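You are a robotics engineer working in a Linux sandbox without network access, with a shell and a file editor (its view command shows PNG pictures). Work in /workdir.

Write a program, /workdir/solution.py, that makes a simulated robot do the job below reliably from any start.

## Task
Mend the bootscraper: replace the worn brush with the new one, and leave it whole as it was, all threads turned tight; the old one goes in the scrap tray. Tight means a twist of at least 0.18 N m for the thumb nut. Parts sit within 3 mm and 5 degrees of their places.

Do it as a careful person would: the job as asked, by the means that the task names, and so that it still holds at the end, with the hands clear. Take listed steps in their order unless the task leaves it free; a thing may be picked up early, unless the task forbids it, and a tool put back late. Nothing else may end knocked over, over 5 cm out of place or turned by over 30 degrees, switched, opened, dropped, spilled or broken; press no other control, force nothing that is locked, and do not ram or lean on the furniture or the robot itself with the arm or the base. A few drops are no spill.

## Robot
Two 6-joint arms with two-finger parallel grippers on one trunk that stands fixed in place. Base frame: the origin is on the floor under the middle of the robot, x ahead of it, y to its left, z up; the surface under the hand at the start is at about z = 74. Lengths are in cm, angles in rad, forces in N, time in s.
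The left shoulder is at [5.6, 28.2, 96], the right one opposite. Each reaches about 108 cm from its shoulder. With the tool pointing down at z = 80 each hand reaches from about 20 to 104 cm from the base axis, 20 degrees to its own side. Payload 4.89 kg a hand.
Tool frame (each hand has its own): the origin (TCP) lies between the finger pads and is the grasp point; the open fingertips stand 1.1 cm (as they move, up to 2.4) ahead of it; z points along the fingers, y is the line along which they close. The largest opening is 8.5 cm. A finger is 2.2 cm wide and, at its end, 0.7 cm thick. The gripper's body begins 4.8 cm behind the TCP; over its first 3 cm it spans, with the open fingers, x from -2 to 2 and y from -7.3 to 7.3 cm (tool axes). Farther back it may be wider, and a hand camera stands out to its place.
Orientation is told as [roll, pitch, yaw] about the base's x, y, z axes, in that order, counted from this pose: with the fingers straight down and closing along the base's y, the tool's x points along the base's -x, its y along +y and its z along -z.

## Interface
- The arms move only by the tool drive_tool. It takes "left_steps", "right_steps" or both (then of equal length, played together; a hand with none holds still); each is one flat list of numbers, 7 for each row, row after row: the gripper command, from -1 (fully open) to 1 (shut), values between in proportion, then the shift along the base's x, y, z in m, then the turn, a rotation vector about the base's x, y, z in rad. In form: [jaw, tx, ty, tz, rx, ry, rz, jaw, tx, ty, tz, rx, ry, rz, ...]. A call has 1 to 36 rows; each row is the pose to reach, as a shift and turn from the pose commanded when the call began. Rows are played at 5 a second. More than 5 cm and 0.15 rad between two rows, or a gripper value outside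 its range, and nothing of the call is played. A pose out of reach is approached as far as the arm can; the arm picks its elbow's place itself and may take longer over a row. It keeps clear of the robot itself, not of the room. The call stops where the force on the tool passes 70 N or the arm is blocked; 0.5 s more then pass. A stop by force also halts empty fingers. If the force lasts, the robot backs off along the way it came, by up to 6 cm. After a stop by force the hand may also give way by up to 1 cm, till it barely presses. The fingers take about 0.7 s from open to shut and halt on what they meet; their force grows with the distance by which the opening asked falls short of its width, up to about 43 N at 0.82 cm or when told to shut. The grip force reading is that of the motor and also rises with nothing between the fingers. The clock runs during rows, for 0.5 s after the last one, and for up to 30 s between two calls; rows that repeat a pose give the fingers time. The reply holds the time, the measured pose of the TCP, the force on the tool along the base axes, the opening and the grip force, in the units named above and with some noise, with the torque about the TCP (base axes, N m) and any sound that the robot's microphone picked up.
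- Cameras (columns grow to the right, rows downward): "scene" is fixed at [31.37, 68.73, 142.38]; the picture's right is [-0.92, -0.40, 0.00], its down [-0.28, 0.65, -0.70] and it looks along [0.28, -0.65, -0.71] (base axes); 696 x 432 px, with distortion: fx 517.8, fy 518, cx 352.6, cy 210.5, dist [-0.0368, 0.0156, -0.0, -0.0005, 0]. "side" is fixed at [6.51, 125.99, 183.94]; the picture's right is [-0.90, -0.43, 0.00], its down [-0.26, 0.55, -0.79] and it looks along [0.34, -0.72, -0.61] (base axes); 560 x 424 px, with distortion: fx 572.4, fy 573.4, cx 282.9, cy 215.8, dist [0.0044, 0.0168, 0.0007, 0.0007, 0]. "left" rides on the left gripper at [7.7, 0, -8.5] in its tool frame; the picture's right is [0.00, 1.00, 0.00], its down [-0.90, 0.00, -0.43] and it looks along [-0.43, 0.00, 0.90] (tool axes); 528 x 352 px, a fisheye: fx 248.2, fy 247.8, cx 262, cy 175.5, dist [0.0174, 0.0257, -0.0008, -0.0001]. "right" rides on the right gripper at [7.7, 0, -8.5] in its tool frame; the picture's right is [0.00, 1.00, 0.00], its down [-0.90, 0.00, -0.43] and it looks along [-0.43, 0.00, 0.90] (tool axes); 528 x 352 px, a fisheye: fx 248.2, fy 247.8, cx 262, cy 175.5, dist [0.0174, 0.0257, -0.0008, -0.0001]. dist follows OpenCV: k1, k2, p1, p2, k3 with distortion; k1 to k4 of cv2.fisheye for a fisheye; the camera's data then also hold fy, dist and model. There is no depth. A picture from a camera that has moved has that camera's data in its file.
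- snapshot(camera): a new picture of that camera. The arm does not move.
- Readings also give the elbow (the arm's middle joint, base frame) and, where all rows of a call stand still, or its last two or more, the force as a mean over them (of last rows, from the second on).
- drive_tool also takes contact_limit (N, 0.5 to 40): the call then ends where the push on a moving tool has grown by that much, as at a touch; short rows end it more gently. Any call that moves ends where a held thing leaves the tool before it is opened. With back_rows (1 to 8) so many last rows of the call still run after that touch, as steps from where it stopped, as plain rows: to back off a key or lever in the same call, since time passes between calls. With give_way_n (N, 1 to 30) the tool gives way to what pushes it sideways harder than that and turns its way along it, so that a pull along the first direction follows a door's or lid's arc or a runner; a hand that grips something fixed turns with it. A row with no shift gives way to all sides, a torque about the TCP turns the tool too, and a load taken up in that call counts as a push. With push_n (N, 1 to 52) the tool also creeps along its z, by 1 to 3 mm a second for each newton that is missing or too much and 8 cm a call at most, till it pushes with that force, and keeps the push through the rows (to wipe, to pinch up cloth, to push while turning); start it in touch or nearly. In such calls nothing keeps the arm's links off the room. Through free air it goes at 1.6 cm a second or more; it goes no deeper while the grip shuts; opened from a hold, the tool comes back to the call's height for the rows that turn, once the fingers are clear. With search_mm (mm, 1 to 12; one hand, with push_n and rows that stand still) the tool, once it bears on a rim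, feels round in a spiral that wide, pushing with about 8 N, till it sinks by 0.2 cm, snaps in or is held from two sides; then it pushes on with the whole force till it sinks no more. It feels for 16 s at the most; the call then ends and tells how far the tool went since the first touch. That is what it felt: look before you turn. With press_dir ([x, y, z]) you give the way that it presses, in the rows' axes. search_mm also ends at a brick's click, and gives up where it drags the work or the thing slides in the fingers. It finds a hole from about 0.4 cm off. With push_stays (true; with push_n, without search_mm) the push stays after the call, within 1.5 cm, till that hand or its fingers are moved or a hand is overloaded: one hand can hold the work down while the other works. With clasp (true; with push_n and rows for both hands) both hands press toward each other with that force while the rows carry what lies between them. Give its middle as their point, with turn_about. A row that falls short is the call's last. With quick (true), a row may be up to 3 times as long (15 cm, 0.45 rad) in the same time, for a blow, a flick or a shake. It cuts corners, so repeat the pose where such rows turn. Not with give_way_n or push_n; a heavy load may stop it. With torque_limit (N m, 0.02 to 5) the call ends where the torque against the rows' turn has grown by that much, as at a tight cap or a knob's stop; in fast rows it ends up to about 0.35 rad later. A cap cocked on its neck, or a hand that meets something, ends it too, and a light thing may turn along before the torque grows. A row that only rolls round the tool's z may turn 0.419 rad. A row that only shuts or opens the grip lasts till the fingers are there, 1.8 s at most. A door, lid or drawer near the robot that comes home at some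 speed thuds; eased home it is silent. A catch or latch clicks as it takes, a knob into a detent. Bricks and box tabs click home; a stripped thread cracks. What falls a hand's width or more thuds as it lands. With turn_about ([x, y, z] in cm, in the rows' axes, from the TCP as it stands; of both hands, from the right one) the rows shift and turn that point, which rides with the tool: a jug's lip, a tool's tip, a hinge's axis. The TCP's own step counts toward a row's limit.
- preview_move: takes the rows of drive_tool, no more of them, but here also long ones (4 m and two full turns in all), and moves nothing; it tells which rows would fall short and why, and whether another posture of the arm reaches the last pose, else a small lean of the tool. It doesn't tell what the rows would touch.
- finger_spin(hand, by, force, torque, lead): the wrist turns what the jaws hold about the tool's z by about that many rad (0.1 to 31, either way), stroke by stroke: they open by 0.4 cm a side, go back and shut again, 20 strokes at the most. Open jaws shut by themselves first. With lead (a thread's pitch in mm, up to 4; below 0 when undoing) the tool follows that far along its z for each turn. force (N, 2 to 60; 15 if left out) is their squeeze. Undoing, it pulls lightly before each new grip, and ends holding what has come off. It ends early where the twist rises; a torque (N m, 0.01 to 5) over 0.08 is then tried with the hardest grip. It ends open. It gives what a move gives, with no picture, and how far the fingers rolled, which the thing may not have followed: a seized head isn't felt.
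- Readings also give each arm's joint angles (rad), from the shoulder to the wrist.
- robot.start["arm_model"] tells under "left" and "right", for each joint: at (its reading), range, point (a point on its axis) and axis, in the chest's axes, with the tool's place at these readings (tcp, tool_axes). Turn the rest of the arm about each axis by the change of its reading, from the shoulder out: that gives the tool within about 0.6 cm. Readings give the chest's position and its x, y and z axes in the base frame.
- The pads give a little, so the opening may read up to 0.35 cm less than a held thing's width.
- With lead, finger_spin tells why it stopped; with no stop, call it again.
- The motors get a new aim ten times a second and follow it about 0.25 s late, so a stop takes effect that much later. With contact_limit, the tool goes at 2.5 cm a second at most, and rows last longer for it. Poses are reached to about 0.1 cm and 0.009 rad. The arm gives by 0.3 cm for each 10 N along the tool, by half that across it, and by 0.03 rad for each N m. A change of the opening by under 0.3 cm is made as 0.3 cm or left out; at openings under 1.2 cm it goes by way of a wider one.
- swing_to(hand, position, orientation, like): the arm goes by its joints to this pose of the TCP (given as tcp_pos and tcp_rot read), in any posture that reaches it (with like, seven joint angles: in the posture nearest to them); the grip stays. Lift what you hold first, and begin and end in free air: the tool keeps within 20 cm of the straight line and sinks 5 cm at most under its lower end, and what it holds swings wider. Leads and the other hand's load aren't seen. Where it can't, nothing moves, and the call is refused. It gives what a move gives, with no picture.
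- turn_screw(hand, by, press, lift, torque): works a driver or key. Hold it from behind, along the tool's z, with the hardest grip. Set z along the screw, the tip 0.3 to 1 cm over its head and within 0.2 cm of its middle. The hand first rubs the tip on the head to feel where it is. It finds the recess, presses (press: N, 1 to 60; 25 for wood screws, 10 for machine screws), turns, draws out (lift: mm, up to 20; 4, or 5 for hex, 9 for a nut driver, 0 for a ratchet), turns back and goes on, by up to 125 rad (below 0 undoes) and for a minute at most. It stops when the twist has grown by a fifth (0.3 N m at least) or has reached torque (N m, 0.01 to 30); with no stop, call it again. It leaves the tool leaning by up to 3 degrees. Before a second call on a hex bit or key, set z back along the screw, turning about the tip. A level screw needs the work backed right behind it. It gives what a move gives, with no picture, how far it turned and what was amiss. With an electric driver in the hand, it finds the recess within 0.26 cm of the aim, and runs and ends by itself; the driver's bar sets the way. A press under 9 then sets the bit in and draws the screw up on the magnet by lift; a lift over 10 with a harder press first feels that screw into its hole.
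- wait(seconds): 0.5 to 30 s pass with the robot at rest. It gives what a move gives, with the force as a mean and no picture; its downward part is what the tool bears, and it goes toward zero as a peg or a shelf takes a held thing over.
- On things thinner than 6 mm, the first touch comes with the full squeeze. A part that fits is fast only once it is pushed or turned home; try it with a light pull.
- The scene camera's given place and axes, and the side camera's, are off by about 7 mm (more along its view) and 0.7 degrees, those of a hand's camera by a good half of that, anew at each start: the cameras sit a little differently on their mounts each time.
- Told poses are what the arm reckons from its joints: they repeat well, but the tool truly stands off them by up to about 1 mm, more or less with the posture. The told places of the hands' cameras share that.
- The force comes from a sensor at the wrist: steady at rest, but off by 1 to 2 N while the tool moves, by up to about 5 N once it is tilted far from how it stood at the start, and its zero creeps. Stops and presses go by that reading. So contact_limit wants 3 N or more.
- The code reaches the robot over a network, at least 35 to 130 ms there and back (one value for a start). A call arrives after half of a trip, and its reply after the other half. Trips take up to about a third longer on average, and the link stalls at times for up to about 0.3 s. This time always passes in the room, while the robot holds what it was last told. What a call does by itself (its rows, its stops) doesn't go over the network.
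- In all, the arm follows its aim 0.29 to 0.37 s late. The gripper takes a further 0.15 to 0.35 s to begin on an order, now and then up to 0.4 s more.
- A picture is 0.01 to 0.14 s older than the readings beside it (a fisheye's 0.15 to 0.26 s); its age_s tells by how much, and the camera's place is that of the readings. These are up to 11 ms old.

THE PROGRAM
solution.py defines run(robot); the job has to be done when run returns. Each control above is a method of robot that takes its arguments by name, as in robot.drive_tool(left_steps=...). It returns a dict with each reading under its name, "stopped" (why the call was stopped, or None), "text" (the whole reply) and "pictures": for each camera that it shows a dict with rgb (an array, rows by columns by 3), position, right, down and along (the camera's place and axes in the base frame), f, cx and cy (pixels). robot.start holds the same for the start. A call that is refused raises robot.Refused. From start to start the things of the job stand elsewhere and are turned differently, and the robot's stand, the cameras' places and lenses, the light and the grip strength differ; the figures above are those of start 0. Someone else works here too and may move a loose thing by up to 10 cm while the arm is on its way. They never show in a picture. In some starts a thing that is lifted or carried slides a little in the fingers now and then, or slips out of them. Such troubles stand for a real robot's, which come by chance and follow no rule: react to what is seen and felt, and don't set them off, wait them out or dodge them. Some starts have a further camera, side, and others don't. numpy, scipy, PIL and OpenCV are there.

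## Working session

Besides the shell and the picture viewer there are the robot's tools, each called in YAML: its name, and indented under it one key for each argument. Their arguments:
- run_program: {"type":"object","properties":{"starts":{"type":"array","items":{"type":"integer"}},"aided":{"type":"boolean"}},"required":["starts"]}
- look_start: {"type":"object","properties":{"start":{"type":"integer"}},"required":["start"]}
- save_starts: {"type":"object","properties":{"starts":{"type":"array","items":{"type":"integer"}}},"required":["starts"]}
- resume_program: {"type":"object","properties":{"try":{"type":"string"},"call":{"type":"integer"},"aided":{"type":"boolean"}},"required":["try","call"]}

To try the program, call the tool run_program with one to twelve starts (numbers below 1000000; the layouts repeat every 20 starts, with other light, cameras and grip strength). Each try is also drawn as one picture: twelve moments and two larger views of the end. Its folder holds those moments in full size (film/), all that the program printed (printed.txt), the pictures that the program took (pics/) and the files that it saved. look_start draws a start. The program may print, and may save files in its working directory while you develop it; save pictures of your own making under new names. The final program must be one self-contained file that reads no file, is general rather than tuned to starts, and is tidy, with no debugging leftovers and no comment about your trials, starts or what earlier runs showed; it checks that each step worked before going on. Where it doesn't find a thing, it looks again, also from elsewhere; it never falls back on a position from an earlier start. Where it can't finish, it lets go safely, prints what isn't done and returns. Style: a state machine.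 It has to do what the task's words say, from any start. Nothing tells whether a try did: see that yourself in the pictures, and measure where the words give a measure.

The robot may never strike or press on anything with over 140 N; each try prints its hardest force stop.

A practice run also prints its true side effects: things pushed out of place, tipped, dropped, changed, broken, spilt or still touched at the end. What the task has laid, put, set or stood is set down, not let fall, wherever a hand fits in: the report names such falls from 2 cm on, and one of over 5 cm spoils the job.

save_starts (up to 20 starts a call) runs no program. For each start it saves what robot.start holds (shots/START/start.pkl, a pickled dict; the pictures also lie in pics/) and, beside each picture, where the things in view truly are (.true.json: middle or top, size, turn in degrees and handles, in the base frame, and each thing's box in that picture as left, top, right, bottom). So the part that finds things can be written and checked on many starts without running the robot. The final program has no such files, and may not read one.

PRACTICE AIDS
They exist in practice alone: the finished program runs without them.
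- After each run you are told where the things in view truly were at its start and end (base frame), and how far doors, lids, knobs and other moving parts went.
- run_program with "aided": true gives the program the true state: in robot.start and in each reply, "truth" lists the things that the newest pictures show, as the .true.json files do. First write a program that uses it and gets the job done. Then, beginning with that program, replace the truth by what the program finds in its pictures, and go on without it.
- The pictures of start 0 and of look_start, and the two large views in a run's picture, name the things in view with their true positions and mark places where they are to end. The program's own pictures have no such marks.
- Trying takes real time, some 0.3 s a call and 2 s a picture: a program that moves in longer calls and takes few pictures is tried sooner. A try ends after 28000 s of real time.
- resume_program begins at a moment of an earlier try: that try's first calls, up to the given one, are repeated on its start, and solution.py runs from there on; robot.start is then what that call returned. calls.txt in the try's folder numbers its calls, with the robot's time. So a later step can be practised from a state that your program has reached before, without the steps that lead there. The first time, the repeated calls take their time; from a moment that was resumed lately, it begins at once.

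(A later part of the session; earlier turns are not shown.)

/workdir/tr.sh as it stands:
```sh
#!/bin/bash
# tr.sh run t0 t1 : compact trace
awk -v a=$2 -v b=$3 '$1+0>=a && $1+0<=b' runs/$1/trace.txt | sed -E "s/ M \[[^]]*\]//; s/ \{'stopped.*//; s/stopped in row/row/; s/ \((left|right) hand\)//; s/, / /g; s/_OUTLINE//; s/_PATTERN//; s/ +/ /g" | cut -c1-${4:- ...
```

run_program:
  starts: [158,159,160,161,162,163,164,165,168,173,174,177]
  aided: true

```text
start 158: the program ran to its end; ended at 982 s after 371 calls; force stops 0; side effects: none; picture: runs/048_start158/film.png
truly, at the start (base frame, cm): scraper frame middle [61.5, -13.4, 79.8], turned -99.0 degrees; new brush middle [65.6, -42.0, 76.6], turned 168.0 degrees; thumb nut middle [59.7, -24.8, 79.0], turned -99.0 degrees; worn brush middle [61.5, -13.4, 78.6], turned -99.0 degrees; scrap tray top [61.2, 13.4, 75.0], turned 3.0 degrees; scrap tray middle [61.2, 13.4, 75.9], turned 3.0 degrees; scraper kit board middle [62.5, -12.6, 74.3], turned -87.0 degrees
truly, at the end (base frame, cm): scraper frame middle [61.5, -13.4, 79.8], turned -99.0 degrees; new brush middle [61.4, -13.4, 78.6], turned -99.0 degrees; thumb nut middle [59.7, -24.7, 79.0], turned 140.0 degrees; worn brush middle [61.1, 13.3, 77.0], turned 3.0 degrees; scrap tray top [61.2, 13.4, 75.0], turned 3.0 degrees; scrap tray middle [61.2, 13.4, 75.9], turned 3.0 degrees; scraper kit board middle [62.5, -12.6, 74.3], turned -87.0 degrees
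338 INJECTED lay_nut_aside [12.09 -4.54 5.37 | 0.1 0.0 -160.93]
338 lay_nut_aside: the right hand lost what it held
486 INJECTED scrap_worn_brush [-7.63 0.02 5.34 | 0.2 -0.1 -0.10]
597 INJECTED fit_new_brush [19.86 -3.29 5.33 | -0.3 -0.2 166.08]
597 fit_new_brush: the right hand lost what it held
734 INJECTED start_nut [11.75 -1.80 5.28 | 0.0 -0.1 179.87]
734 start_nut: the right hand lost what it held
981 Done. The nut bears a twist of 0.25 N m without turning.

start 159: the program ran to its end; ended at 1370 s after 509 calls; force stops 0; side effects: none; picture: runs/048_start159/film.png
truly, at the start (base frame, cm): scraper frame middle [65.6, 1.2, 79.8], turned -81.0 degrees; new brush middle [67.0, -32.5, 76.6], turned -176.0 degrees; thumb nut middle [67.4, -10.2, 79.0], turned -81.0 degrees; worn brush middle [65.6, 1.2, 78.6], turned -81.0 degrees; scrap tray top [64.5, 24.7, 75.0], turned 1.0 degrees; scrap tray middle [64.5, 24.7, 75.9], turned 1.0 degrees; scraper kit board middle [65.1, -1.3, 74.3], turned -89.0 degrees; scraper leaflet middle [94.0, -15.8, 87.3], turned -92.0 degrees
truly, at the end (base frame, cm): scraper frame middle [65.6, 1.1, 79.8], turned -81.0 degrees; new brush middle [65.6, 1.1, 78.6], turned -81.0 degrees; thumb nut middle [67.3, -10.2, 79.0], turned -157.0 degrees; worn brush middle [64.5, 24.5, 77.0], turned 1.0 degrees; scrap tray top [64.5, 24.7, 75.0], turned 1.0 degrees; scrap tray middle [64.5, 24.7, 75.9], turned 1.0 degrees; scraper kit board middle [65.1, -1.3, 74.3], turned -89.0 degrees; scraper leaflet middle [94.0, -15.8, 87.3], turned -92.0 degrees
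307 lay_nut_aside: the right hand lost what it held
499 INJECTED lay_nut_aside [12.08 -4.54 5.32 | 0.1 -0.0 -160.10]
499 lay_nut_aside: the right hand lost what it held
653 INJECTED scrap_worn_brush [-9.57 -0.02 5.28 | 0.2 0.0 -0.01]
739 fit_new_brush: the right hand lost what it held
803 INJECTED fit_new_brush [15.31 -0.00 5.30 | -0.1 0.1 -179.78]
803 fit_new_brush: the right hand lost what it held
985 INJECTED start_nut [12.07 -4.43 5.31 | 0.0 -0.0 179.86]
985 start_nut: the right hand lost what it held
1369 Done. The nut bears a twist of 0.25 N m without turning.

start 160: the program ran to its end; ended at 1281 s after 551 calls; force stops 0; side effects: none; picture: runs/048_start160/film.png
truly, at the start (base frame, cm): scraper frame middle [60.2, 5.3, 79.8], turned -98.0 degrees; new brush middle [58.1, -24.5, 76.6], turned -123.0 degrees; thumb nut middle [58.6, -6.1, 79.0], turned -98.0 degrees; worn brush middle [60.2, 5.3, 78.6], turned -98.0 degrees; scrap tray top [64.2, 34.0, 75.0], turned -2.0 degrees; scrap tray middle [64.2, 34.0, 75.9], turned -2.0 degrees; scraper kit board middle [63.4, 8.0, 74.3], turned -92.0 degrees; scraper leaflet middle [95.2, -0.1, 87.3], turned -100.0 degrees
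truly, at the end (base frame, cm): scraper frame middle [60.3, 5.3, 79.8], turned -97.0 degrees; new brush middle [60.3, 5.2, 78.6], turned -97.0 degrees; thumb nut middle [58.9, -6.1, 79.0], turned -158.0 degrees; worn brush middle [64.0, 33.9, 77.0], turned -2.0 degrees; scrap tray top [64.2, 34.0, 75.0], turned -2.0 degrees; scrap tray middle [64.2, 34.0, 75.9], turned -2.0 degrees; scraper kit board middle [63.4, 8.0, 74.3], turned -92.0 degrees; scraper leaflet middle [95.2, -0.1, 87.3], turned -100.0 degrees
321 INJECTED lay_nut_aside [11.59 -1.80 5.34 | 0.1 0.3 179.90]
321 lay_nut_aside: the right hand lost what it held
463 INJECTED scrap_worn_brush [-1.86 -0.02 5.30 | 0.3 0.0 -0.25]
463 scrap_worn_brush: the left hand lost what it held
612 INJECTED fit_new_brush [13.33 0.02 5.33 | 0.3 0.0 179.99]
612 fit_new_brush: the right hand lost what it held
696 fit_new_brush: the right hand lost what it held
905 INJECTED start_nut [11.99 -4.50 5.33 | -0.0 -0.1 -179.83]
905 start_nut: the right hand lost what it held
1280 Done. The nut bears a twist of 0.25 N m without turning.

start 161: the program ran to its end; ended at 1116 s after 441 calls; force stops 0; side effects: none; picture: runs/048_start161/film.png
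truly, at the start (base frame, cm): scraper frame middle [59.5, -12.2, 79.8], turned -105.0 degrees; new brush middle [60.3, -45.3, 76.6], turned 69.0 degrees; thumb nut middle [56.5, -23.3, 79.0], turned -105.0 degrees; worn brush middle [59.5, -12.2, 78.6], turned -105.0 degrees; scrap tray top [61.0, 13.5, 75.0], turned 0.0 degrees; scrap tray middle [61.0, 13.5, 75.9], turned 0.0 degrees; scraper kit board middle [61.1, -12.5, 74.3], turned -90.0 degrees; scraper leaflet middle [89.0, -5.1, 87.3], turned -93.0 degrees
truly, at the end (base frame, cm): scraper frame middle [59.4, -12.2, 79.8], turned -105.0 degrees; new brush middle [59.4, -12.2, 78.6], turned 75.0 degrees; thumb nut middle [56.4, -23.3, 79.0], turned 42.0 degrees; worn brush middle [61.0, 13.5, 77.0], turned 0.0 degrees; scrap tray top [61.0, 13.5, 75.0], turned 0.0 degrees; scrap tray middle [61.0, 13.5, 75.9], turned 0.0 degrees; scraper kit board middle [61.1, -12.5, 74.3], turned -90.0 degrees; scraper leaflet middle [89.0, -5.1, 87.3], turned -93.0 degrees
333 INJECTED lay_nut_aside [12.04 -4.71 5.30 | -0.1 -0.2 -160.15]
333 lay_nut_aside: the right hand lost what it held
418 INJECTED scrap_worn_brush [-7.63 -0.12 5.32 | 0.2 -0.2 -0.36]
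529 INJECTED fit_new_brush [22.29 0.05 5.29 | 0.2 -0.0 179.82]
529 fit_new_brush: the right hand lost what it held
678 INJECTED start_nut [11.73 -2.79 5.26 | 0.0 0.0 -146.72]
678 start_nut: the right hand lost what it held
1060 check_nut: the nut still turns
1116 Done. The nut bears a twist of 0.25 N m without turning.

start 162: the program ran to its end; ended at 1202 s after 512 calls; force stops 0; side effects: none; picture: runs/048_start162/film.png
truly, at the start (base frame, cm): scraper frame middle [59.0, -9.0, 79.8], turned -93.0 degrees; new brush middle [54.2, -31.1, 76.6], turned -176.0 degrees; thumb nut middle [58.4, -20.5, 79.0], turned -93.0 degrees; worn brush middle [59.0, -9.0, 78.6], turned -93.0 degrees; scrap tray top [59.9, 20.9, 75.0], turned 0.0 degrees; scrap tray middle [59.9, 20.9, 75.9], turned 0.0 degrees; scraper kit board middle [59.8, -5.1, 74.3], turned -90.0 degrees; scraper leaflet middle [90.1, -3.9, 87.3], turned -90.0 degrees
truly, at the end (base frame, cm): scraper frame middle [59.2, -8.9, 79.8], turned -91.0 degrees; new brush middle [59.2, -9.0, 78.6], turned -91.0 degrees; thumb nut middle [59.0, -20.4, 79.0], turned -154.0 degrees; worn brush middle [59.8, 21.0, 77.0], turned 0.0 degrees; scrap tray top [59.9, 20.9, 75.0], turned 0.0 degrees; scrap tray middle [59.9, 20.9, 75.9], turned 0.0 degrees; scraper kit board middle [59.8, -5.1, 74.3], turned -90.0 degrees; scraper leaflet middle [90.1, -3.9, 87.3], turned -90.0 degrees
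307 INJECTED lay_nut_aside [12.11 -4.40 5.30 | -0.1 -0.1 179.92]
307 lay_nut_aside: the right hand lost what it held
452 INJECTED scrap_worn_brush [-10.50 -0.01 5.30 | -0.1 -0.0 0.10]
565 INJECTED fit_new_brush [12.67 0.02 5.26 | -0.0 0.4 -180.00]
565 fit_new_brush: the right hand lost what it held
825 INJECTED start_nut [12.02 -4.52 5.29 | 0.1 -0.0 179.94]
825 start_nut: the right hand lost what it held
1201 Done. The nut bears a twist of 0.25 N m without turning.

start 163: the program ran to its end; ended at 958 s after 380 calls; force stops 0; side effects: none; picture: runs/048_start163/film.png
truly, at the start (base frame, cm): scraper frame middle [58.7, -5.3, 79.8], turned -83.0 degrees; new brush middle [55.9, -30.2, 76.6], turned -174.0 degrees; thumb nut middle [60.2, -16.7, 79.0], turned -83.0 degrees; worn brush middle [58.7, -5.3, 78.6], turned -83.0 degrees; scrap tray top [56.1, 24.0, 75.0], turned 2.0 degrees; scrap tray middle [56.1, 24.0, 75.9], turned 2.0 degrees; scraper kit board middle [56.9, -2.0, 74.3], turned -88.0 degrees
truly, at the end (base frame, cm): scraper frame middle [58.7, -5.3, 79.8], turned -83.0 degrees; new brush middle [58.8, -5.3, 78.6], turned -83.0 degrees; thumb nut middle [60.2, -16.7, 79.0], turned -170.0 degrees; worn brush middle [56.0, 23.9, 77.0], turned 2.0 degrees; scrap tray top [56.1, 24.0, 75.0], turned 2.0 degrees; scrap tray middle [56.1, 24.0, 75.9], turned 2.0 degrees; scraper kit board middle [56.9, -2.0, 74.3], turned -88.0 degrees
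283 INJECTED lay_nut_aside [12.13 -5.05 5.30 | -0.0 0.4 -167.14]
283 lay_nut_aside: the right hand lost what it held
360 INJECTED scrap_worn_brush [-5.69 0.10 5.36 | 0.1 -0.2 0.25]
445 INJECTED fit_new_brush [24.32 -6.04 -0.11 | -0.2 0.1 88.71]
561 INJECTED start_nut [11.90 -2.91 5.30 | -0.1 0.1 154.21]
561 start_nut: the right hand lost what it held
958 Done. The nut bears a twist of 0.25 N m without turning.

start 164: the program ran to its end; ended at 770 s after 304 calls; force stops 0; side effects: none; picture: runs/048_start164/film.png
truly, at the start (base frame, cm): scraper frame middle [63.1, 0.4, 79.8], turned -81.0 degrees; new brush middle [59.6, -21.3, 76.6], turned 0.0 degrees; thumb nut middle [65.0, -11.0, 79.0], turned -81.0 degrees; worn brush middle [63.1, 0.4, 78.6], turned -81.0 degrees; scrap tray top [64.5, 27.8, 75.0], turned -1.0 degrees; scrap tray middle [64.5, 27.8, 75.9], turned -1.0 degrees; scraper kit board middle [64.2, 1.8, 74.3], turned -91.0 degrees
truly, at the end (base frame, cm): scraper frame middle [64.3, 0.9, 79.8], turned -76.0 degrees; new brush middle [59.6, -21.3, 76.6], turned 0.0 degrees; thumb nut middle [63.5, -9.1, 77.4], turned -61.0 degrees; worn brush middle [64.4, 0.9, 78.6], turned -76.0 degrees; scrap tray top [64.5, 27.8, 75.0], turned -1.0 degrees; scrap tray middle [64.5, 27.8, 75.9], turned -1.0 degrees; scraper kit board middle [64.2, 1.8, 74.3], turned -91.0 degrees
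320 INJECTED lay_nut_aside [11.57 -0.64 5.32 | 0.2 -0.0 -115.85]
320 lay_nut_aside: the right hand lost what it held
375 lay_nut_aside: the right hand didn't get its grip
414 lay_nut_aside: the right hand didn't get its grip
460 lay_nut_aside: the right hand didn't get its grip
502 lay_nut_aside: the right hand didn't get its grip
545 lay_nut_aside: the right hand didn't get its grip
588 lay_nut_aside: the right hand didn't get its grip
630 lay_nut_aside: the right hand didn't get its grip
674 lay_nut_aside: the right hand didn't get its grip
716 lay_nut_aside: the right hand didn't get its grip
759 lay_nut_aside: the right hand didn't get its grip
770 Not done: the worn brush isn't in the tray; the new brush isn't fitted; the nut isn't tightened on the new brush

start 165: the program ran to its end; ended at 1036 s after 411 calls; force stops 0; side effects: none; picture: runs/048_start165/film.png
truly, at the start (base frame, cm): scraper frame middle [82.6, -6.3, 79.8], turned -85.0 degrees; new brush middle [74.5, -31.1, 76.6], turned -6.0 degrees; thumb nut middle [83.6, -17.8, 79.0], turned -85.0 degrees; worn brush middle [82.6, -6.3, 78.6], turned -85.0 degrees; scrap tray top [79.6, 17.4, 75.0], turned 0.0 degrees; scrap tray middle [79.6, 17.4, 75.9], turned 0.0 degrees
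truly, at the end (base frame, cm): scraper frame middle [82.6, -6.3, 79.8], turned -85.0 degrees; new brush middle [82.6, -6.4, 78.6], turned 95.0 degrees; thumb nut middle [83.7, -17.8, 79.0], turned -102.0 degrees; worn brush middle [79.5, 17.2, 77.0], turned -1.0 degrees; scrap tray top [79.6, 17.4, 75.0], turned 0.0 degrees; scrap tray middle [79.6, 17.4, 75.9], turned 0.0 degrees
321 INJECTED lay_nut_aside [11.67 -2.24 5.27 | 0.1 0.2 -139.71]
321 lay_nut_aside: the right hand lost what it held
537 INJECTED scrap_worn_brush [-0.12 -0.00 1.43 | -0.0 0.7 0.22]
651 INJECTED fit_new_brush [23.23 -6.45 5.28 | 0.2 0.0 148.67]
651 fit_new_brush: the right hand lost what it held
786 INJECTED start_nut [11.89 -1.88 5.32 | 0.1 0.0 179.96]
786 start_nut: the right hand lost what it held
1036 Done. The nut bears a twist of 0.25 N m without turning.

start 168: the program ran to its end; ended at 964 s after 451 calls; force stops 0; side effects: none; picture: runs/048_start168/film.png
truly, at the start (base frame, cm): scraper frame middle [50.8, -14.9, 79.8], turned -90.0 degrees; new brush middle [48.9, -39.7, 76.6], turned 29.0 degrees; thumb nut middle [50.8, -26.4, 79.0], turned -90.0 degrees; worn brush middle [50.8, -14.9, 78.6], turned -90.0 degrees; scrap tray top [53.5, 13.1, 75.0], turned 2.0 degrees; scrap tray middle [53.5, 13.1, 75.9], turned 2.0 degrees; scraper kit board middle [54.6, -12.9, 74.3], turned -88.0 degrees
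truly, at the end (base frame, cm): scraper frame middle [50.8, -14.9, 79.8], turned -90.0 degrees; new brush middle [50.7, -39.8, 77.3], turned -1.0 degrees; thumb nut middle [42.8, -36.0, 75.4], turned 64.0 degrees; worn brush middle [53.5, 13.0, 77.0], turned 2.0 degrees; scrap tray top [53.5, 13.1, 75.0], turned 2.0 degrees; scrap tray middle [53.5, 13.1, 75.9], turned 2.0 degrees; scraper kit board middle [54.6, -12.9, 74.3], turned -88.0 degrees
277 INJECTED lay_nut_aside [11.56 -1.55 5.29 | -0.1 -0.2 -133.37]
277 lay_nut_aside: the right hand lost what it held
354 INJECTED scrap_worn_brush [0.02 -0.03 1.70 | -0.1 -0.6 -0.03]
471 INJECTED fit_new_brush [16.33 -0.65 5.31 | -0.0 -0.1 177.18]
471 fit_new_brush: the right hand lost what it held
515 fit_new_brush: the new brush droops too far
627 fit_new_brush: the right hand met something
667 fit_new_brush: the right hand met something
707 fit_new_brush: the right hand met something
750 fit_new_brush: the right hand met something
792 fit_new_brush: the right hand met something
833 fit_new_brush: the right hand met something
876 fit_new_brush: the right hand met something
915 fit_new_brush: the right hand met something
956 fit_new_brush: the right hand met something
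964 Not done: the new brush isn't fitted; the nut isn't tightened on the new brush

start 173: the program ran to its end; ended at 1004 s after 405 calls; force stops 0; side effects: none; picture: runs/048_start173/film.png
truly, at the start (base frame, cm): scraper frame middle [53.9, -6.6, 79.8], turned -74.0 degrees; new brush middle [53.1, -35.3, 76.6], turned 20.0 degrees; thumb nut middle [57.1, -17.6, 79.0], turned -74.0 degrees; worn brush middle [53.9, -6.6, 78.6], turned -74.0 degrees; scrap tray top [52.3, 22.0, 75.0], turned 4.0 degrees; scrap tray middle [52.3, 22.0, 75.9], turned 4.0 degrees; scraper kit board middle [54.0, -4.0, 74.3], turned -86.0 degrees; scraper leaflet middle [84.9, 3.8, 87.3], turned -87.0 degrees
truly, at the end (base frame, cm): scraper frame middle [53.9, -6.6, 79.8], turned -74.0 degrees; new brush middle [53.9, -6.5, 78.6], turned 106.0 degrees; thumb nut middle [57.1, -17.6, 79.0], turned 50.0 degrees; worn brush middle [52.2, 21.8, 77.0], turned 4.0 degrees; scrap tray top [52.3, 22.0, 75.0], turned 4.0 degrees; scrap tray middle [52.3, 22.0, 75.9], turned 4.0 degrees; scraper kit board middle [54.0, -4.0, 74.3], turned -86.0 degrees; scraper leaflet middle [84.9, 3.8, 87.3], turned -87.0 degrees
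307 INJECTED lay_nut_aside [11.56 -0.92 5.29 | -0.1 0.3 180.00]
307 lay_nut_aside: the right hand lost what it held
354 lay_nut_aside: the right hand lost what it held
432 INJECTED scrap_worn_brush [-1.94 0.10 5.33 | -0.0 -0.0 0.02]
432 scrap_worn_brush: the left hand lost what it held
580 INJECTED fit_new_brush [12.57 0.24 5.79 | -0.3 -0.0 179.89]
580 fit_new_brush: the right hand lost what it held
798 INJECTED start_nut [11.52 -0.02 5.31 | 0.1 -0.1 -179.74]
798 start_nut: the right hand lost what it held
1004 Done. The nut bears a twist of 0.25 N m without turning.

start 174: the program ran to its end; ended at 1119 s after 574 calls; force stops 0; side effects: none; picture: runs/048_start174/film.png
truly, at the start (base frame, cm): scraper frame middle [52.8, -3.8, 79.8], turned -85.0 degrees; new brush middle [43.3, -35.8, 76.6], turned -86.0 degrees; thumb nut middle [53.7, -15.2, 79.0], turned -85.0 degrees; worn brush middle [52.8, -3.8, 78.6], turned -85.0 degrees; scrap tray top [53.1, 20.0, 75.0], turned -2.0 degrees; scraper leaflet middle [82.7, -19.2, 87.3], turned -89.0 degrees; scrap tray middle [53.1, 20.0, 75.9], turned -2.0 degrees; scraper kit board middle [52.1, -6.0, 74.3], turned -92.0 degrees
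truly, at the end (base frame, cm): scraper frame middle [52.8, -3.8, 79.8], turned -85.0 degrees; new brush middle [52.8, -3.9, 78.6], turned -85.0 degrees; thumb nut middle [59.7, -19.6, 75.8], turned -47.0 degrees; worn brush middle [52.9, 19.9, 77.0], turned -2.0 degrees; scrap tray top [53.1, 19.9, 75.0], turned -2.0 degrees; scraper leaflet middle [82.7, -19.2, 87.3], turned -89.0 degrees; scrap tray middle [53.1, 19.9, 75.9], turned -2.0 degrees; scraper kit board middle [52.1, -6.0, 74.3], turned -92.0 degrees
303 INJECTED lay_nut_aside [11.77 -2.70 5.28 | 0.3 0.2 -179.87]
303 lay_nut_aside: the right hand lost what it held
455 INJECTED scrap_worn_brush [-3.77 0.12 5.40 | 0.1 0.1 -0.04]
455 scrap_worn_brush: the left hand lost what it held
486 scrap_worn_brush: the left hand lost what it held
641 INJECTED fit_new_brush [15.32 -0.04 5.34 | -0.1 -0.2 -179.68]
641 fit_new_brush: the right hand lost what it held
780 INJECTED start_nut [11.91 -0.87 5.27 | -0.1 0.4 179.98]
780 start_nut: the right hand lost what it held
810 look_at_nut_to_fit: there is no room for a grip
840 look_at_nut_to_fit: there is no room for a grip
869 look_at_nut_to_fit: there is no room for a grip
899 look_at_nut_to_fit: there is no room for a grip
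929 look_at_nut_to_fit: there is no room for a grip
959 look_at_nut_to_fit: there is no room for a grip
988 look_at_nut_to_fit: there is no room for a grip
1018 look_at_nut_to_fit: there is no room for a grip
1048 look_at_nut_to_fit: there is no room for a grip
1077 look_at_nut_to_fit: there is no room for a grip
1107 look_at_nut_to_fit: there is no room for a grip
1119 Not done: the nut isn't tightened on the new brush

start 177: the program ran to its end; ended at 986 s after 382 calls; force stops 0; side effects: none; picture: runs/048_start177/film.png
truly, at the start (base frame, cm): scraper frame middle [74.7, 5.1, 79.8], turned -40.0 degrees; new brush middle [91.9, -18.6, 76.6], turned 59.0 degrees; thumb nut middle [83.5, -2.3, 79.0], turned -40.0 degrees; worn brush middle [74.7, 5.1, 78.6], turned -40.0 degrees; scrap tray top [59.3, 22.2, 75.0], turned 48.0 degrees; scrap tray middle [59.3, 22.2, 75.9], turned 48.0 degrees; scraper leaflet middle [99.5, 28.1, 87.3], turned -45.0 degrees; scraper kit board middle [78.6, 4.6, 74.3], turned -42.0 degrees
truly, at the end (base frame, cm): scraper frame middle [74.7, 5.1, 79.8], turned -40.0 degrees; new brush middle [74.8, 5.0, 78.6], turned 140.0 degrees; thumb nut middle [83.5, -2.3, 79.0], turned -24.0 degrees; worn brush middle [59.3, 22.0, 77.0], turned 48.0 degrees; scrap tray top [59.3, 22.2, 75.0], turned 48.0 degrees; scrap tray middle [59.3, 22.2, 75.9], turned 48.0 degrees; scraper leaflet middle [99.5, 28.1, 87.3], turned -45.0 degrees; scraper kit board middle [78.6, 4.6, 74.3], turned -42.0 degrees
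279 INJECTED lay_nut_aside [12.00 -4.42 5.30 | -0.2 0.0 -171.12]
279 lay_nut_aside: the right hand lost what it held
404 INJECTED scrap_worn_brush [-0.04 0.04 1.52 | -0.1 0.5 0.20]
521 INJECTED fit_new_brush [20.51 -6.41 5.33 | -0.1 -0.2 127.16]
521 fit_new_brush: the right hand lost what it held
658 INJECTED start_nut [11.84 -2.75 5.33 | 0.1 0.1 179.98]
658 start_nut: the right hand lost what it held
718 stand_nut_up: the right hand fell short
719 look_at_nut_to_fit: the right hand fell short
985 Done. The nut bears a twist of 0.25 N m without turning.
```

```bash
cd /workdir; ./tr.sh 048_start164 318 420 190 | grep -E ">>|> |TRUTH|best NUT|co[0-9]|PRINT|drive r 3 " | head -40; cat dev/shw.py
```

```text
 320.4 #76 drive r 3 [64.43 -11.15 82.84] [0.003 0.0 2.85] F [-0.4 -0.3 -0.1] w 0.0 32.1 
 320.4 PRINT INJECTED lay_nut_aside [11.57 -0.64 5.32 | 0.2 -0.0 -115.85]
 320.4 PRINT lay_nut_aside: the right hand lost what it held
 322.1 #77 drive r 3 [64.43 -11.15 82.84] [0.003 0.0 2.85] F [-0.1 -0.3 -0.1] w 1.48 0.1 
 322.1 >> look_at_nut_to_remove
 322.1 > find right nut
 331.6 TRUTH thumb nut [60.9 -10.8 77.4] -72.0 180
 337.0 best NUT 0.93 n1 [61.00 -10.97 78.20 | 0.0 0.0 82.53] moved [0.16 -0.08 -0.00 | 0.0 0.0 -16.62]
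 355.0 > straddle_nut
 367.6 #100 drive r 8 co6 [59.56 -10.98 82.63] [-0.3 0.004 1.73] F [-0.5 -0.3 0.6] w 4.25 0.0 
 370.7 #101 drive r 12 co5 [60.46 -10.85 79.69] [-0.3 0.004 1.73] F [-0.9 -0.2 0.3] w 4.25 0.1 
 370.7 >> lay_nut_aside
 372.8 #102 drive r 3 [60.39 -10.8 80.58] [-0.309 0.004 1.728] F [-4.8 -0.5 18.6] w 0.0 34.7 
 375.1 #103 drive r 3 [60.39 -10.81 80.58] [-0.311 0.003 1.728] F [-0.1 -0.8 0.2] w 4.25 0.0 
 375.1 PRINT lay_nut_aside: the right hand didn't get its grip
 375.1 >> look_at_nut_to_remove
 375.1 > find right nut
 380.1 TRUTH thumb nut [61.3 -10.7 77.4] -63.0 180
 380.1 TRUTH worn brush [63.2 0.4 78.6] -81.0 0
 380.1 best NUT 1.00 n1 [61.40 -10.86 78.20 | -0.0 0.0 81.79] moved [0.13 0.07 -0.00 | -0.0 0.0 -17.35]
 398.3 > straddle_nut
 406.7 #121 drive r 8 co6 [60.91 -11.66 82.68] [0.302 0.005 -0.363] F [-0.1 -0.7 0.8] w 4.21 0.1 
 409.8 #122 drive r 12 co5 [61.25 -10.8 79.83] [0.302 0.005 -0.363] F [0.3 -0.6 0.8] w 4.21 0.1 
 409.8 >> lay_nut_aside
 411.9 #123 drive r 3 [61.28 -10.92 80.48] [0.306 0.004 -0.363] F [-3.6 -4.8 14.6] w 0.0 29.2 
 414.2 #124 drive r 3 [61.3 -10.95 80.44] [0.306 0.004 -0.363] F [-0.2 -0.2 0.8] w 4.33 0.1 
 414.2 PRINT lay_nut_aside: the right hand didn't get its grip
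 414.2 >> look_at_nut_to_remove
 414.2 > find right nut
from lib import *
ims=[]
for a in sys.argv[2:]:
    run,ii=a.split(':'); L=load(run)
    for i in ii.split(','):
        im=np.asarray(L[int(i)]['pic']['rgb'])[...,::-1].astype(np.uint8).copy(); im=cv2.resize(im,None,fx=1.4,fy=1.4,interpolation=cv2.INTER_CUBIC); cv2.putText(im,'%s %s'%(run,i),(4,14),0,.5,(0,255,0),1); ims.append(im)
mont(ims,'/workdir/v/a.png',int(sys.argv[1]),1)
```

```bash
cd /workdir && grep " look " runs/048_start164/trace.txt | sed -n 18,30p | cut -c1-90; grep "TRUTH thumb" runs/048_start164/trace.txt | tail -11 | cut -c1-80; echo; ./tr.sh 048_start168 465 630 180 | grep -E ">>|TRUTH|PRINT|hold|look |TOUCH" | head -70
```

```text
 316.1   look 17 right [64.97 -10.97 82.88 | 0.2 0.0 169.31]
 331.6   look 18 right [60.49 -10.02 98.99 | -0.1 -0.1 -16.33]
 337.0   look 19 right [61.99 -14.48 99.02 | 0.1 0.0 99.12]
 340.7   look 20 right [64.53 -13.01 89.51 | 0.3 -0.1 152.01]
 345.5   look 21 right [59.09 -14.67 89.51 | -0.2 0.1 62.11]
 350.3   look 22 right [57.44 -9.23 89.51 | 0.1 0.0 -27.79]
 355.0   look 23 right [62.82 -7.64 89.52 | -0.3 0.0 -117.80]
 380.1   look 24 right [61.51 -14.71 98.95 | 0.0 0.3 99.12]
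 383.8   look 25 right [65.07 -12.82 89.53 | 0.3 -0.2 152.29]
 388.7   look 26 right [59.58 -14.48 89.56 | -0.2 0.0 62.22]
 393.4   look 27 right [57.98 -9.15 89.48 | -0.1 -0.2 -27.90]
 398.3   look 28 right [63.35 -7.47 89.50 | -0.2 0.0 -117.80]
 421.6   look 29 right [61.99 -14.63 98.94 | 0.1 0.0 99.12]
 316.1      TRUTH thumb nut [64.9, -11.0, 81.1] -122.0 0
 331.6      TRUTH thumb nut [60.9, -10.8, 77.4] -72.0 180
 380.1      TRUTH thumb nut [61.3, -10.7, 77.4] -63.0 180
 421.6      TRUTH thumb nut [61.4, -9.4, 77.4] -71.0 180
 464.6      TRUTH thumb nut [60.9, -9.6, 77.4] -65.0 180
 506.8      TRUTH thumb nut [61.0, -9.6, 77.4] -63.0 180
 550.0      TRUTH thumb nut [61.0, -9.6, 77.4] -62.0 180
 592.9      TRUTH thumb nut [61.6, -9.5, 77.4] -63.0 180
 635.8      TRUTH thumb nut [60.7, -9.7, 77.4] -64.0 180
 678.6      TRUTH thumb nut [61.1, -9.6, 77.4] -63.0 180
 720.9      TRUTH thumb nut [62.1, -9.5, 77.4] -63.0 180

 471.2 PRINT INJECTED fit_new_brush [16.33 -0.65 5.31 | -0.0 -0.1 177.18]
 471.2 PRINT fit_new_brush: the right hand lost what it held
 472.9 >> look_at_new_brush
 477.6 TRUTH new brush [48.9 -31.4 78.4] 98.0 8
 477.6 look 50 right [50.87 -18.95 99.00 | 0.0 -0.2 90.13]
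 480.1 look 51 right [50.85 -17.22 91.53 | 0.0 -0.2 90.13]
 483.3 look 52 right [50.01 -35.29 99.00 | 0.1 0.2 87.03]
 486.0 look 53 right [49.21 -34.42 89.50 | -0.1 0.1 98.89]
 488.8 look 54 right [47.75 -23.80 89.51 | -0.2 -0.2 98.38]
 488.8 >> fit_new_brush
 496.1 look 55 right [50.28 -40.18 81.87 | 0.2 -1.7 98.43]
 507.4 TRUTH new brush [48.8 -31.2 82.0] 98.0 5
 507.4 look 56 right [50.16 -40.24 83.33 | 0.0 -1.6 98.38]
 507.4 hold [9.08 -0.01 -1.67 | -0.0 5.3 0.02]
 515.2 TRUTH new brush [49.7 -24.8 85.1] 95.0 24
 515.2 look 57 right [50.52 -33.70 89.52 | -0.2 -5.3 95.11]
 515.2 PRINT fit_new_brush: the new brush droops too far
 524.3 #218 drive r 23 co4 [50.52 -33.72 83.25] [-0.004 -0.103 1.661] F [-0.3 0.8 -0.4] w 3.99 37.1 row 11: TOUCH
 526.0 >> look_at_new_brush
 530.6 TRUTH new brush [47.4 -24.1 78.6] 70.0 95
 530.6 look 58 right [50.81 -18.89 99.01 | 0.3 0.7 89.78]
 533.1 look 59 right [50.78 -17.22 91.55 | -0.1 0.4 89.78]
 536.2 look 60 right [50.14 -28.96 99.03 | 0.0 0.3 95.23]
 539.1 look 61 right [46.42 -27.15 99.03 | 0.2 0.1 68.98]
 539.1 >> fit_new_brush
 544.7 look 62 right [45.30 -32.62 86.11 | -0.5 0.4 69.50]
 554.0 TRUTH new brush [47.3 -24.0 82.2] 69.0 92
 554.0 look 63 right [45.37 -32.63 85.39 | -0.7 0.1 69.50]
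 554.0 hold [8.76 -0.00 -3.41 | -0.0 0.7 0.01]
 554.0 >> lay_new_brush_flat
 562.4 TRUTH new brush [46.8 -34.0 82.1] 77.0 91
 562.4 look 64 right [46.01 -42.93 85.17 | 0.0 -0.6 77.29]
 562.4 hold [8.76 -0.00 -3.41 | -0.0 0.7 0.01]
 568.2 TRUTH new brush [45.2 -37.8 82.3] 42.0 91
 568.2 look 65 right [39.39 -44.66 85.26 | 0.0 -0.9 41.88]
 568.2 hold [8.76 -0.00 -3.41 | -0.0 0.7 0.01]
 573.2 TRUTH new brush [49.6 -36.9 82.1] 6.0 91
 573.2 look 66 right [40.96 -39.00 85.16 | 0.1 -0.5 5.79]
 573.2 hold [8.76 -0.00 -3.41 | -0.0 0.7 0.01]
 576.0 TRUTH new brush [50.9 -36.8 82.1] 0.0 91
 576.0 look 67 right [42.03 -37.96 85.19 | -0.1 -0.6 -0.11]
 576.0 hold [8.76 -0.00 -3.41 | -0.0 0.7 0.01]
 581.5 #256 drive r 13 co4 [41.95 -40.66 79.74] [0.974 -0.035 -0.01] F [-0.4 -0.2 -0.5] w 1.58 37.7 row 3: TOUCH
 585.4 >> look_at_new_brush
 593.3 TRUTH new brush [50.7 -39.8 77.3] -1.0 26
 593.3 look 68 right [50.80 -18.99 98.97 | -0.1 -0.2 89.84]
 595.9 look 69 right [50.86 -17.31 91.54 | -0.1 -0.2 89.84]
 600.8 look 70 right [46.80 -37.99 99.00 | -0.2 0.1 0.11]
 603.4 look 71 right [46.78 -39.59 89.55 | -0.2 0.1 0.11]
 609.4 look 72 right [58.25 -39.44 89.51 | 0.1 0.0 -0.97]
 609.4 >> fit_new_brush
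 620.8 look 73 right [41.99 -39.12 80.94 | 0.1 0.0 -0.97]
 627.5 #279 drive r 12 co5 [42.0 -39.16 78.16] [0.004 0.0 -0.017] F [-0.6 1.0 0.4] w 5.64 0.0 row 10: TOUCH
 627.5 PRINT fit_new_brush: the right hand met something
 627.5 >> look_at_new_brush
```

```bash
cd /workdir/dev && python3 shw.py 2 048_start164:19,22 048_start168:56,57,70,73 && cd .. && ./tr.sh 048_start168 483 516 200 | grep -E "best|co[0-9]|drive r 3|straddle" | head -30
```

```text
 486.0 best END 1.00 n2 [50.58 -42.60 76.59 | -0.0 -1.1 98.47] moved [-0.78 -0.05 -0.61 | -0.0 -1.1 -0.53]
 488.8 best END 0.97 n4 [47.25 -20.01 79.59 | 0.8 2.9 -82.15] moved [0.17 0.03 3.00 | 0.8 2.9 -0.63]
 488.8 > straddle_brush right new brush
 495.0 #206 drive r 9 co6 [50.27 -40.17 81.87] [0.004 -0.03 1.718] F [-0.6 0.6 0.2] w 5.64 0.0 
 496.1 best END 0.84 n12 [50.56 -42.60 76.47 | -0.1 -7.6 98.46] moved [-0.03 0.02 -0.11 | -0.1 -0.1 0.07]
 496.1 best END 0.93 n1 [50.56 -42.58 76.41 | 0.0 -7.7 98.52] moved [0.07 0.02 -0.17 | 0.0 -0.2 0.13]
 500.0 #209 drive r 12 co5 [50.2 -40.09 77.64] [0.004 -0.03 1.718] F [0.1 0.6 -0.2] w 5.64 0.0 
 502.5 #210 drive r 3 [50.19 -40.09 77.65] [0.002 -0.03 1.718] F [-0.4 0.5 -0.1] w 3.99 37.1 
 506.4 #211 drive r 16 co8 [50.16 -40.24 83.34] [0.0 -0.028 1.719] F [-0.5 0.8 -2.6] w 3.99 37.3 
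 507.4 best END 1.00 n2 [50.52 -42.57 82.65 | -0.0 3.7 98.39] moved [0.28 -0.02 0.54 | -0.0 11.2 0.02]
 514.1 #214 drive r 15 co6 [50.52 -33.7 89.51] [-0.003 -0.093 1.66] F [-0.3 0.1 -1.6] w 3.99 37.2 
 515.2 best END 1.00 n11 [50.69 -35.34 89.43 | -0.2 25.0 95.02] moved [0.65 -0.02 0.74 | -0.0 25.1 0.01]
```

View /workdir/v/a.png

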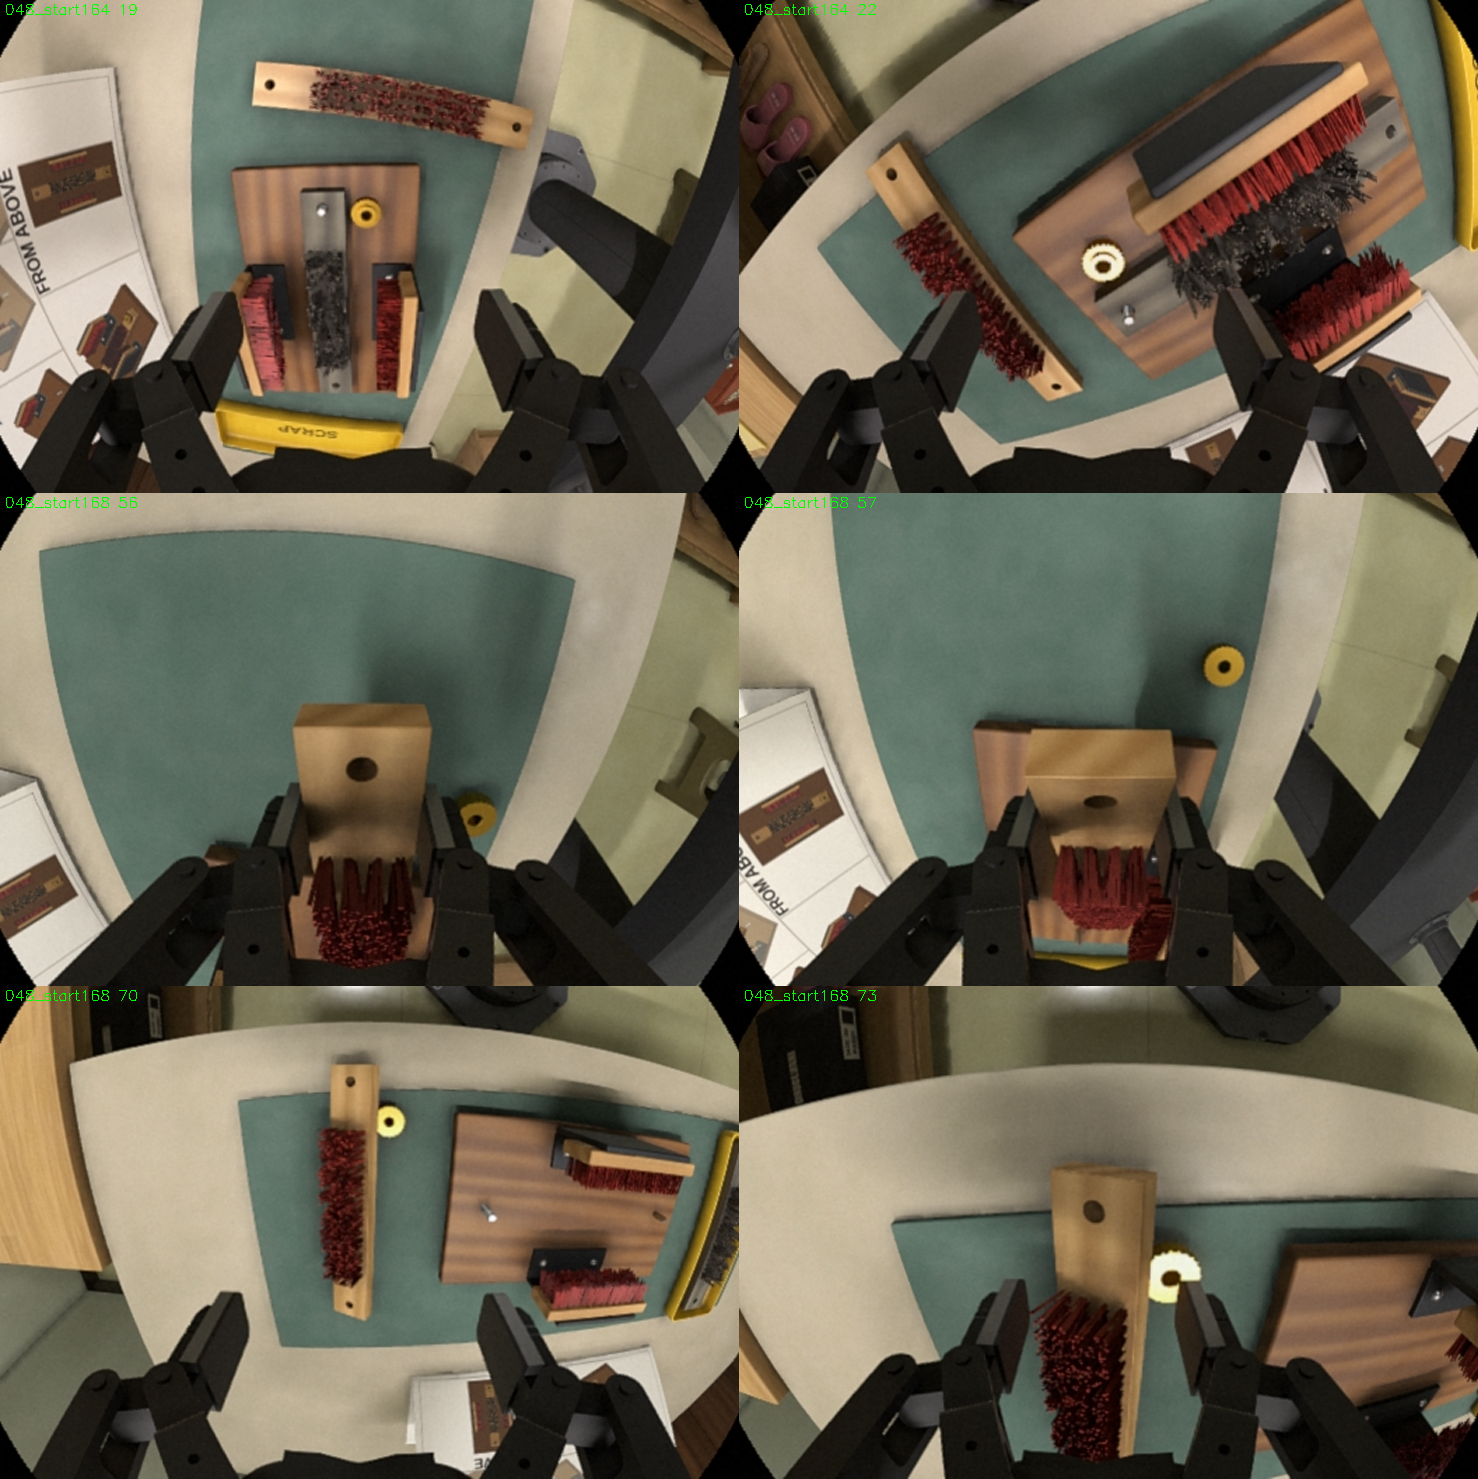

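```bash
cd /workdir && ./tr.sh 048_start174 778 812 150 | grep -E ">>|TRUTH|PRINT|look " ; ./tr.sh 048_start177 656 760 190 | grep -E ">>|TRUTH|PRINT|#(2[0-9][0-9]|3[0-9][0-9]) drive r .*(co|r 3 )|set_down" | head -34; echo; echo natural setbacks:; for b in 012 015 016 017 018 021 033 034; do cat runs/${b}_start*/trace.txt 2>/dev/null | grep PRINT | grep -v "Done\|done" | sed -E 's/.*PRINT //' ; done | sort | uniq -c | sort -rn | head -14; ls -d runs/0{12,15,16,17,18,21,33,34}_* | wc -l
```

```text
 780.8 PRINT INJECTED start_nut [11.91 -0.87 5.27 | -0.1 0.4 179.98]
 780.8 PRINT start_nut: the right hand lost what it held
 782.5 >> look_at_nut_to_fit
 787.1 TRUTH thumb nut [59.7 -19.6 75.8] -47.0 46
 787.1 look 89 right [53.11 -19.69 99.03 | 0.1 0.2 94.60]
 789.4 look 90 right [53.11 -19.69 99.03 | 0.1 0.2 94.60]
 791.8 look 91 right [59.51 -24.04 98.98 | -0.2 0.0 94.60]
 795.8 look 92 right [63.02 -21.78 89.50 | 0.0 0.0 144.61]
 800.6 look 93 right [57.44 -22.75 89.49 | -0.3 0.0 54.43]
 805.4 look 94 right [56.54 -17.15 89.54 | -0.1 -0.1 -35.18]
 810.2 look 95 right [62.13 -16.25 89.50 | 0.1 -0.1 -125.42]
 810.2 PRINT look_at_nut_to_fit: there is no room for a grip
 810.2 >> look_at_nut_to_fit
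 658.6 PRINT INJECTED start_nut [11.84 -2.75 5.33 | 0.1 0.1 179.98]
 658.6 PRINT start_nut: the right hand lost what it held
 660.3 >> look_at_nut_to_fit
 664.4 TRUTH thumb nut [81.0 -5.9 78.0] 140.0 90
 693.5 #319 drive r 9 co6 [82.19 -7.25 82.48] [0.302 -0.002 0.871] F [0.8 0.6 -0.7] w 4.15 0.1 
 696.6 #320 drive r 12 co5 [81.53 -6.63 79.59] [0.302 -0.002 0.871] F [0.6 0.0 0.0] w 4.15 0.1 
 696.6 >> lay_nut_aside
 698.5 >> stand_nut_up
 701.1 #322 drive r 9 co12 [81.51 -6.64 83.45] [0.0 0.0 0.871] F [-0.1 -0.3 -0.5] w 2.64 34.5 
 705.0 #323 drive r 16 co6 [79.89 -7.83 83.47] [-0.002 -0.002 -0.705] F [0.5 0.0 -1.0] w 2.64 33.9 
 708.5 > set_down right nut [80.11 -7.61 78.20 | 0.0 55.0 -40.18]
 709.8 #326 drive r 3 co5 [80.5 -8.59 81.37] [0.007 0.801 -0.7] F [2.5 1.2 -1.2] w 2.64 34.1 
 713.1 #327 drive r 13 co4 [80.55 -8.61 79.89] [0.007 0.799 -0.7] F [2.4 1.3 -1.6] w 2.64 33.8 
 715.5 #328 drive r 13 co4 [80.52 -8.61 79.16] [0.007 0.799 -0.7] F [2.4 1.7 0.1] w 2.64 33.9 row 9: TOUCH
 718.7 PRINT stand_nut_up: the right hand fell short
 718.7 >> look_at_nut_to_fit
 719.8 PRINT look_at_nut_to_fit: the right hand fell short
 719.8 >> look_at_nut_to_fit
 730.5 TRUTH thumb nut [80.5 -8.8 77.4] -10.0 0

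natural setbacks:
     32 look_at_worn_brush: the worn brush wasn't found
     22 look_at_new_brush: the new brush wasn't found
     16 scrap_worn_brush: the worn brush doesn't show in the fingers
     12 look_at_nut_to_fit: the nut wasn't found
     11 look_at_nut_to_remove: the nut wasn't found
     10 scrap_worn_brush: the left hand lost what it held
     10 look_at_nut_to_remove: there is no room for a grip
     10 look_at_nut_to_fit: the right hand met something
      9 look_at_nut_to_fit: the nut isn't where it should be
      9 lay_nut_aside: the right hand lost what it held
      9 fit_new_brush: the right hand met something
      9 fit_new_brush: the right hand lost what it held
      7 look_at_worn_brush: the left hand didn't get its grip
      3 start_nut: the right hand lost what it held
88
```

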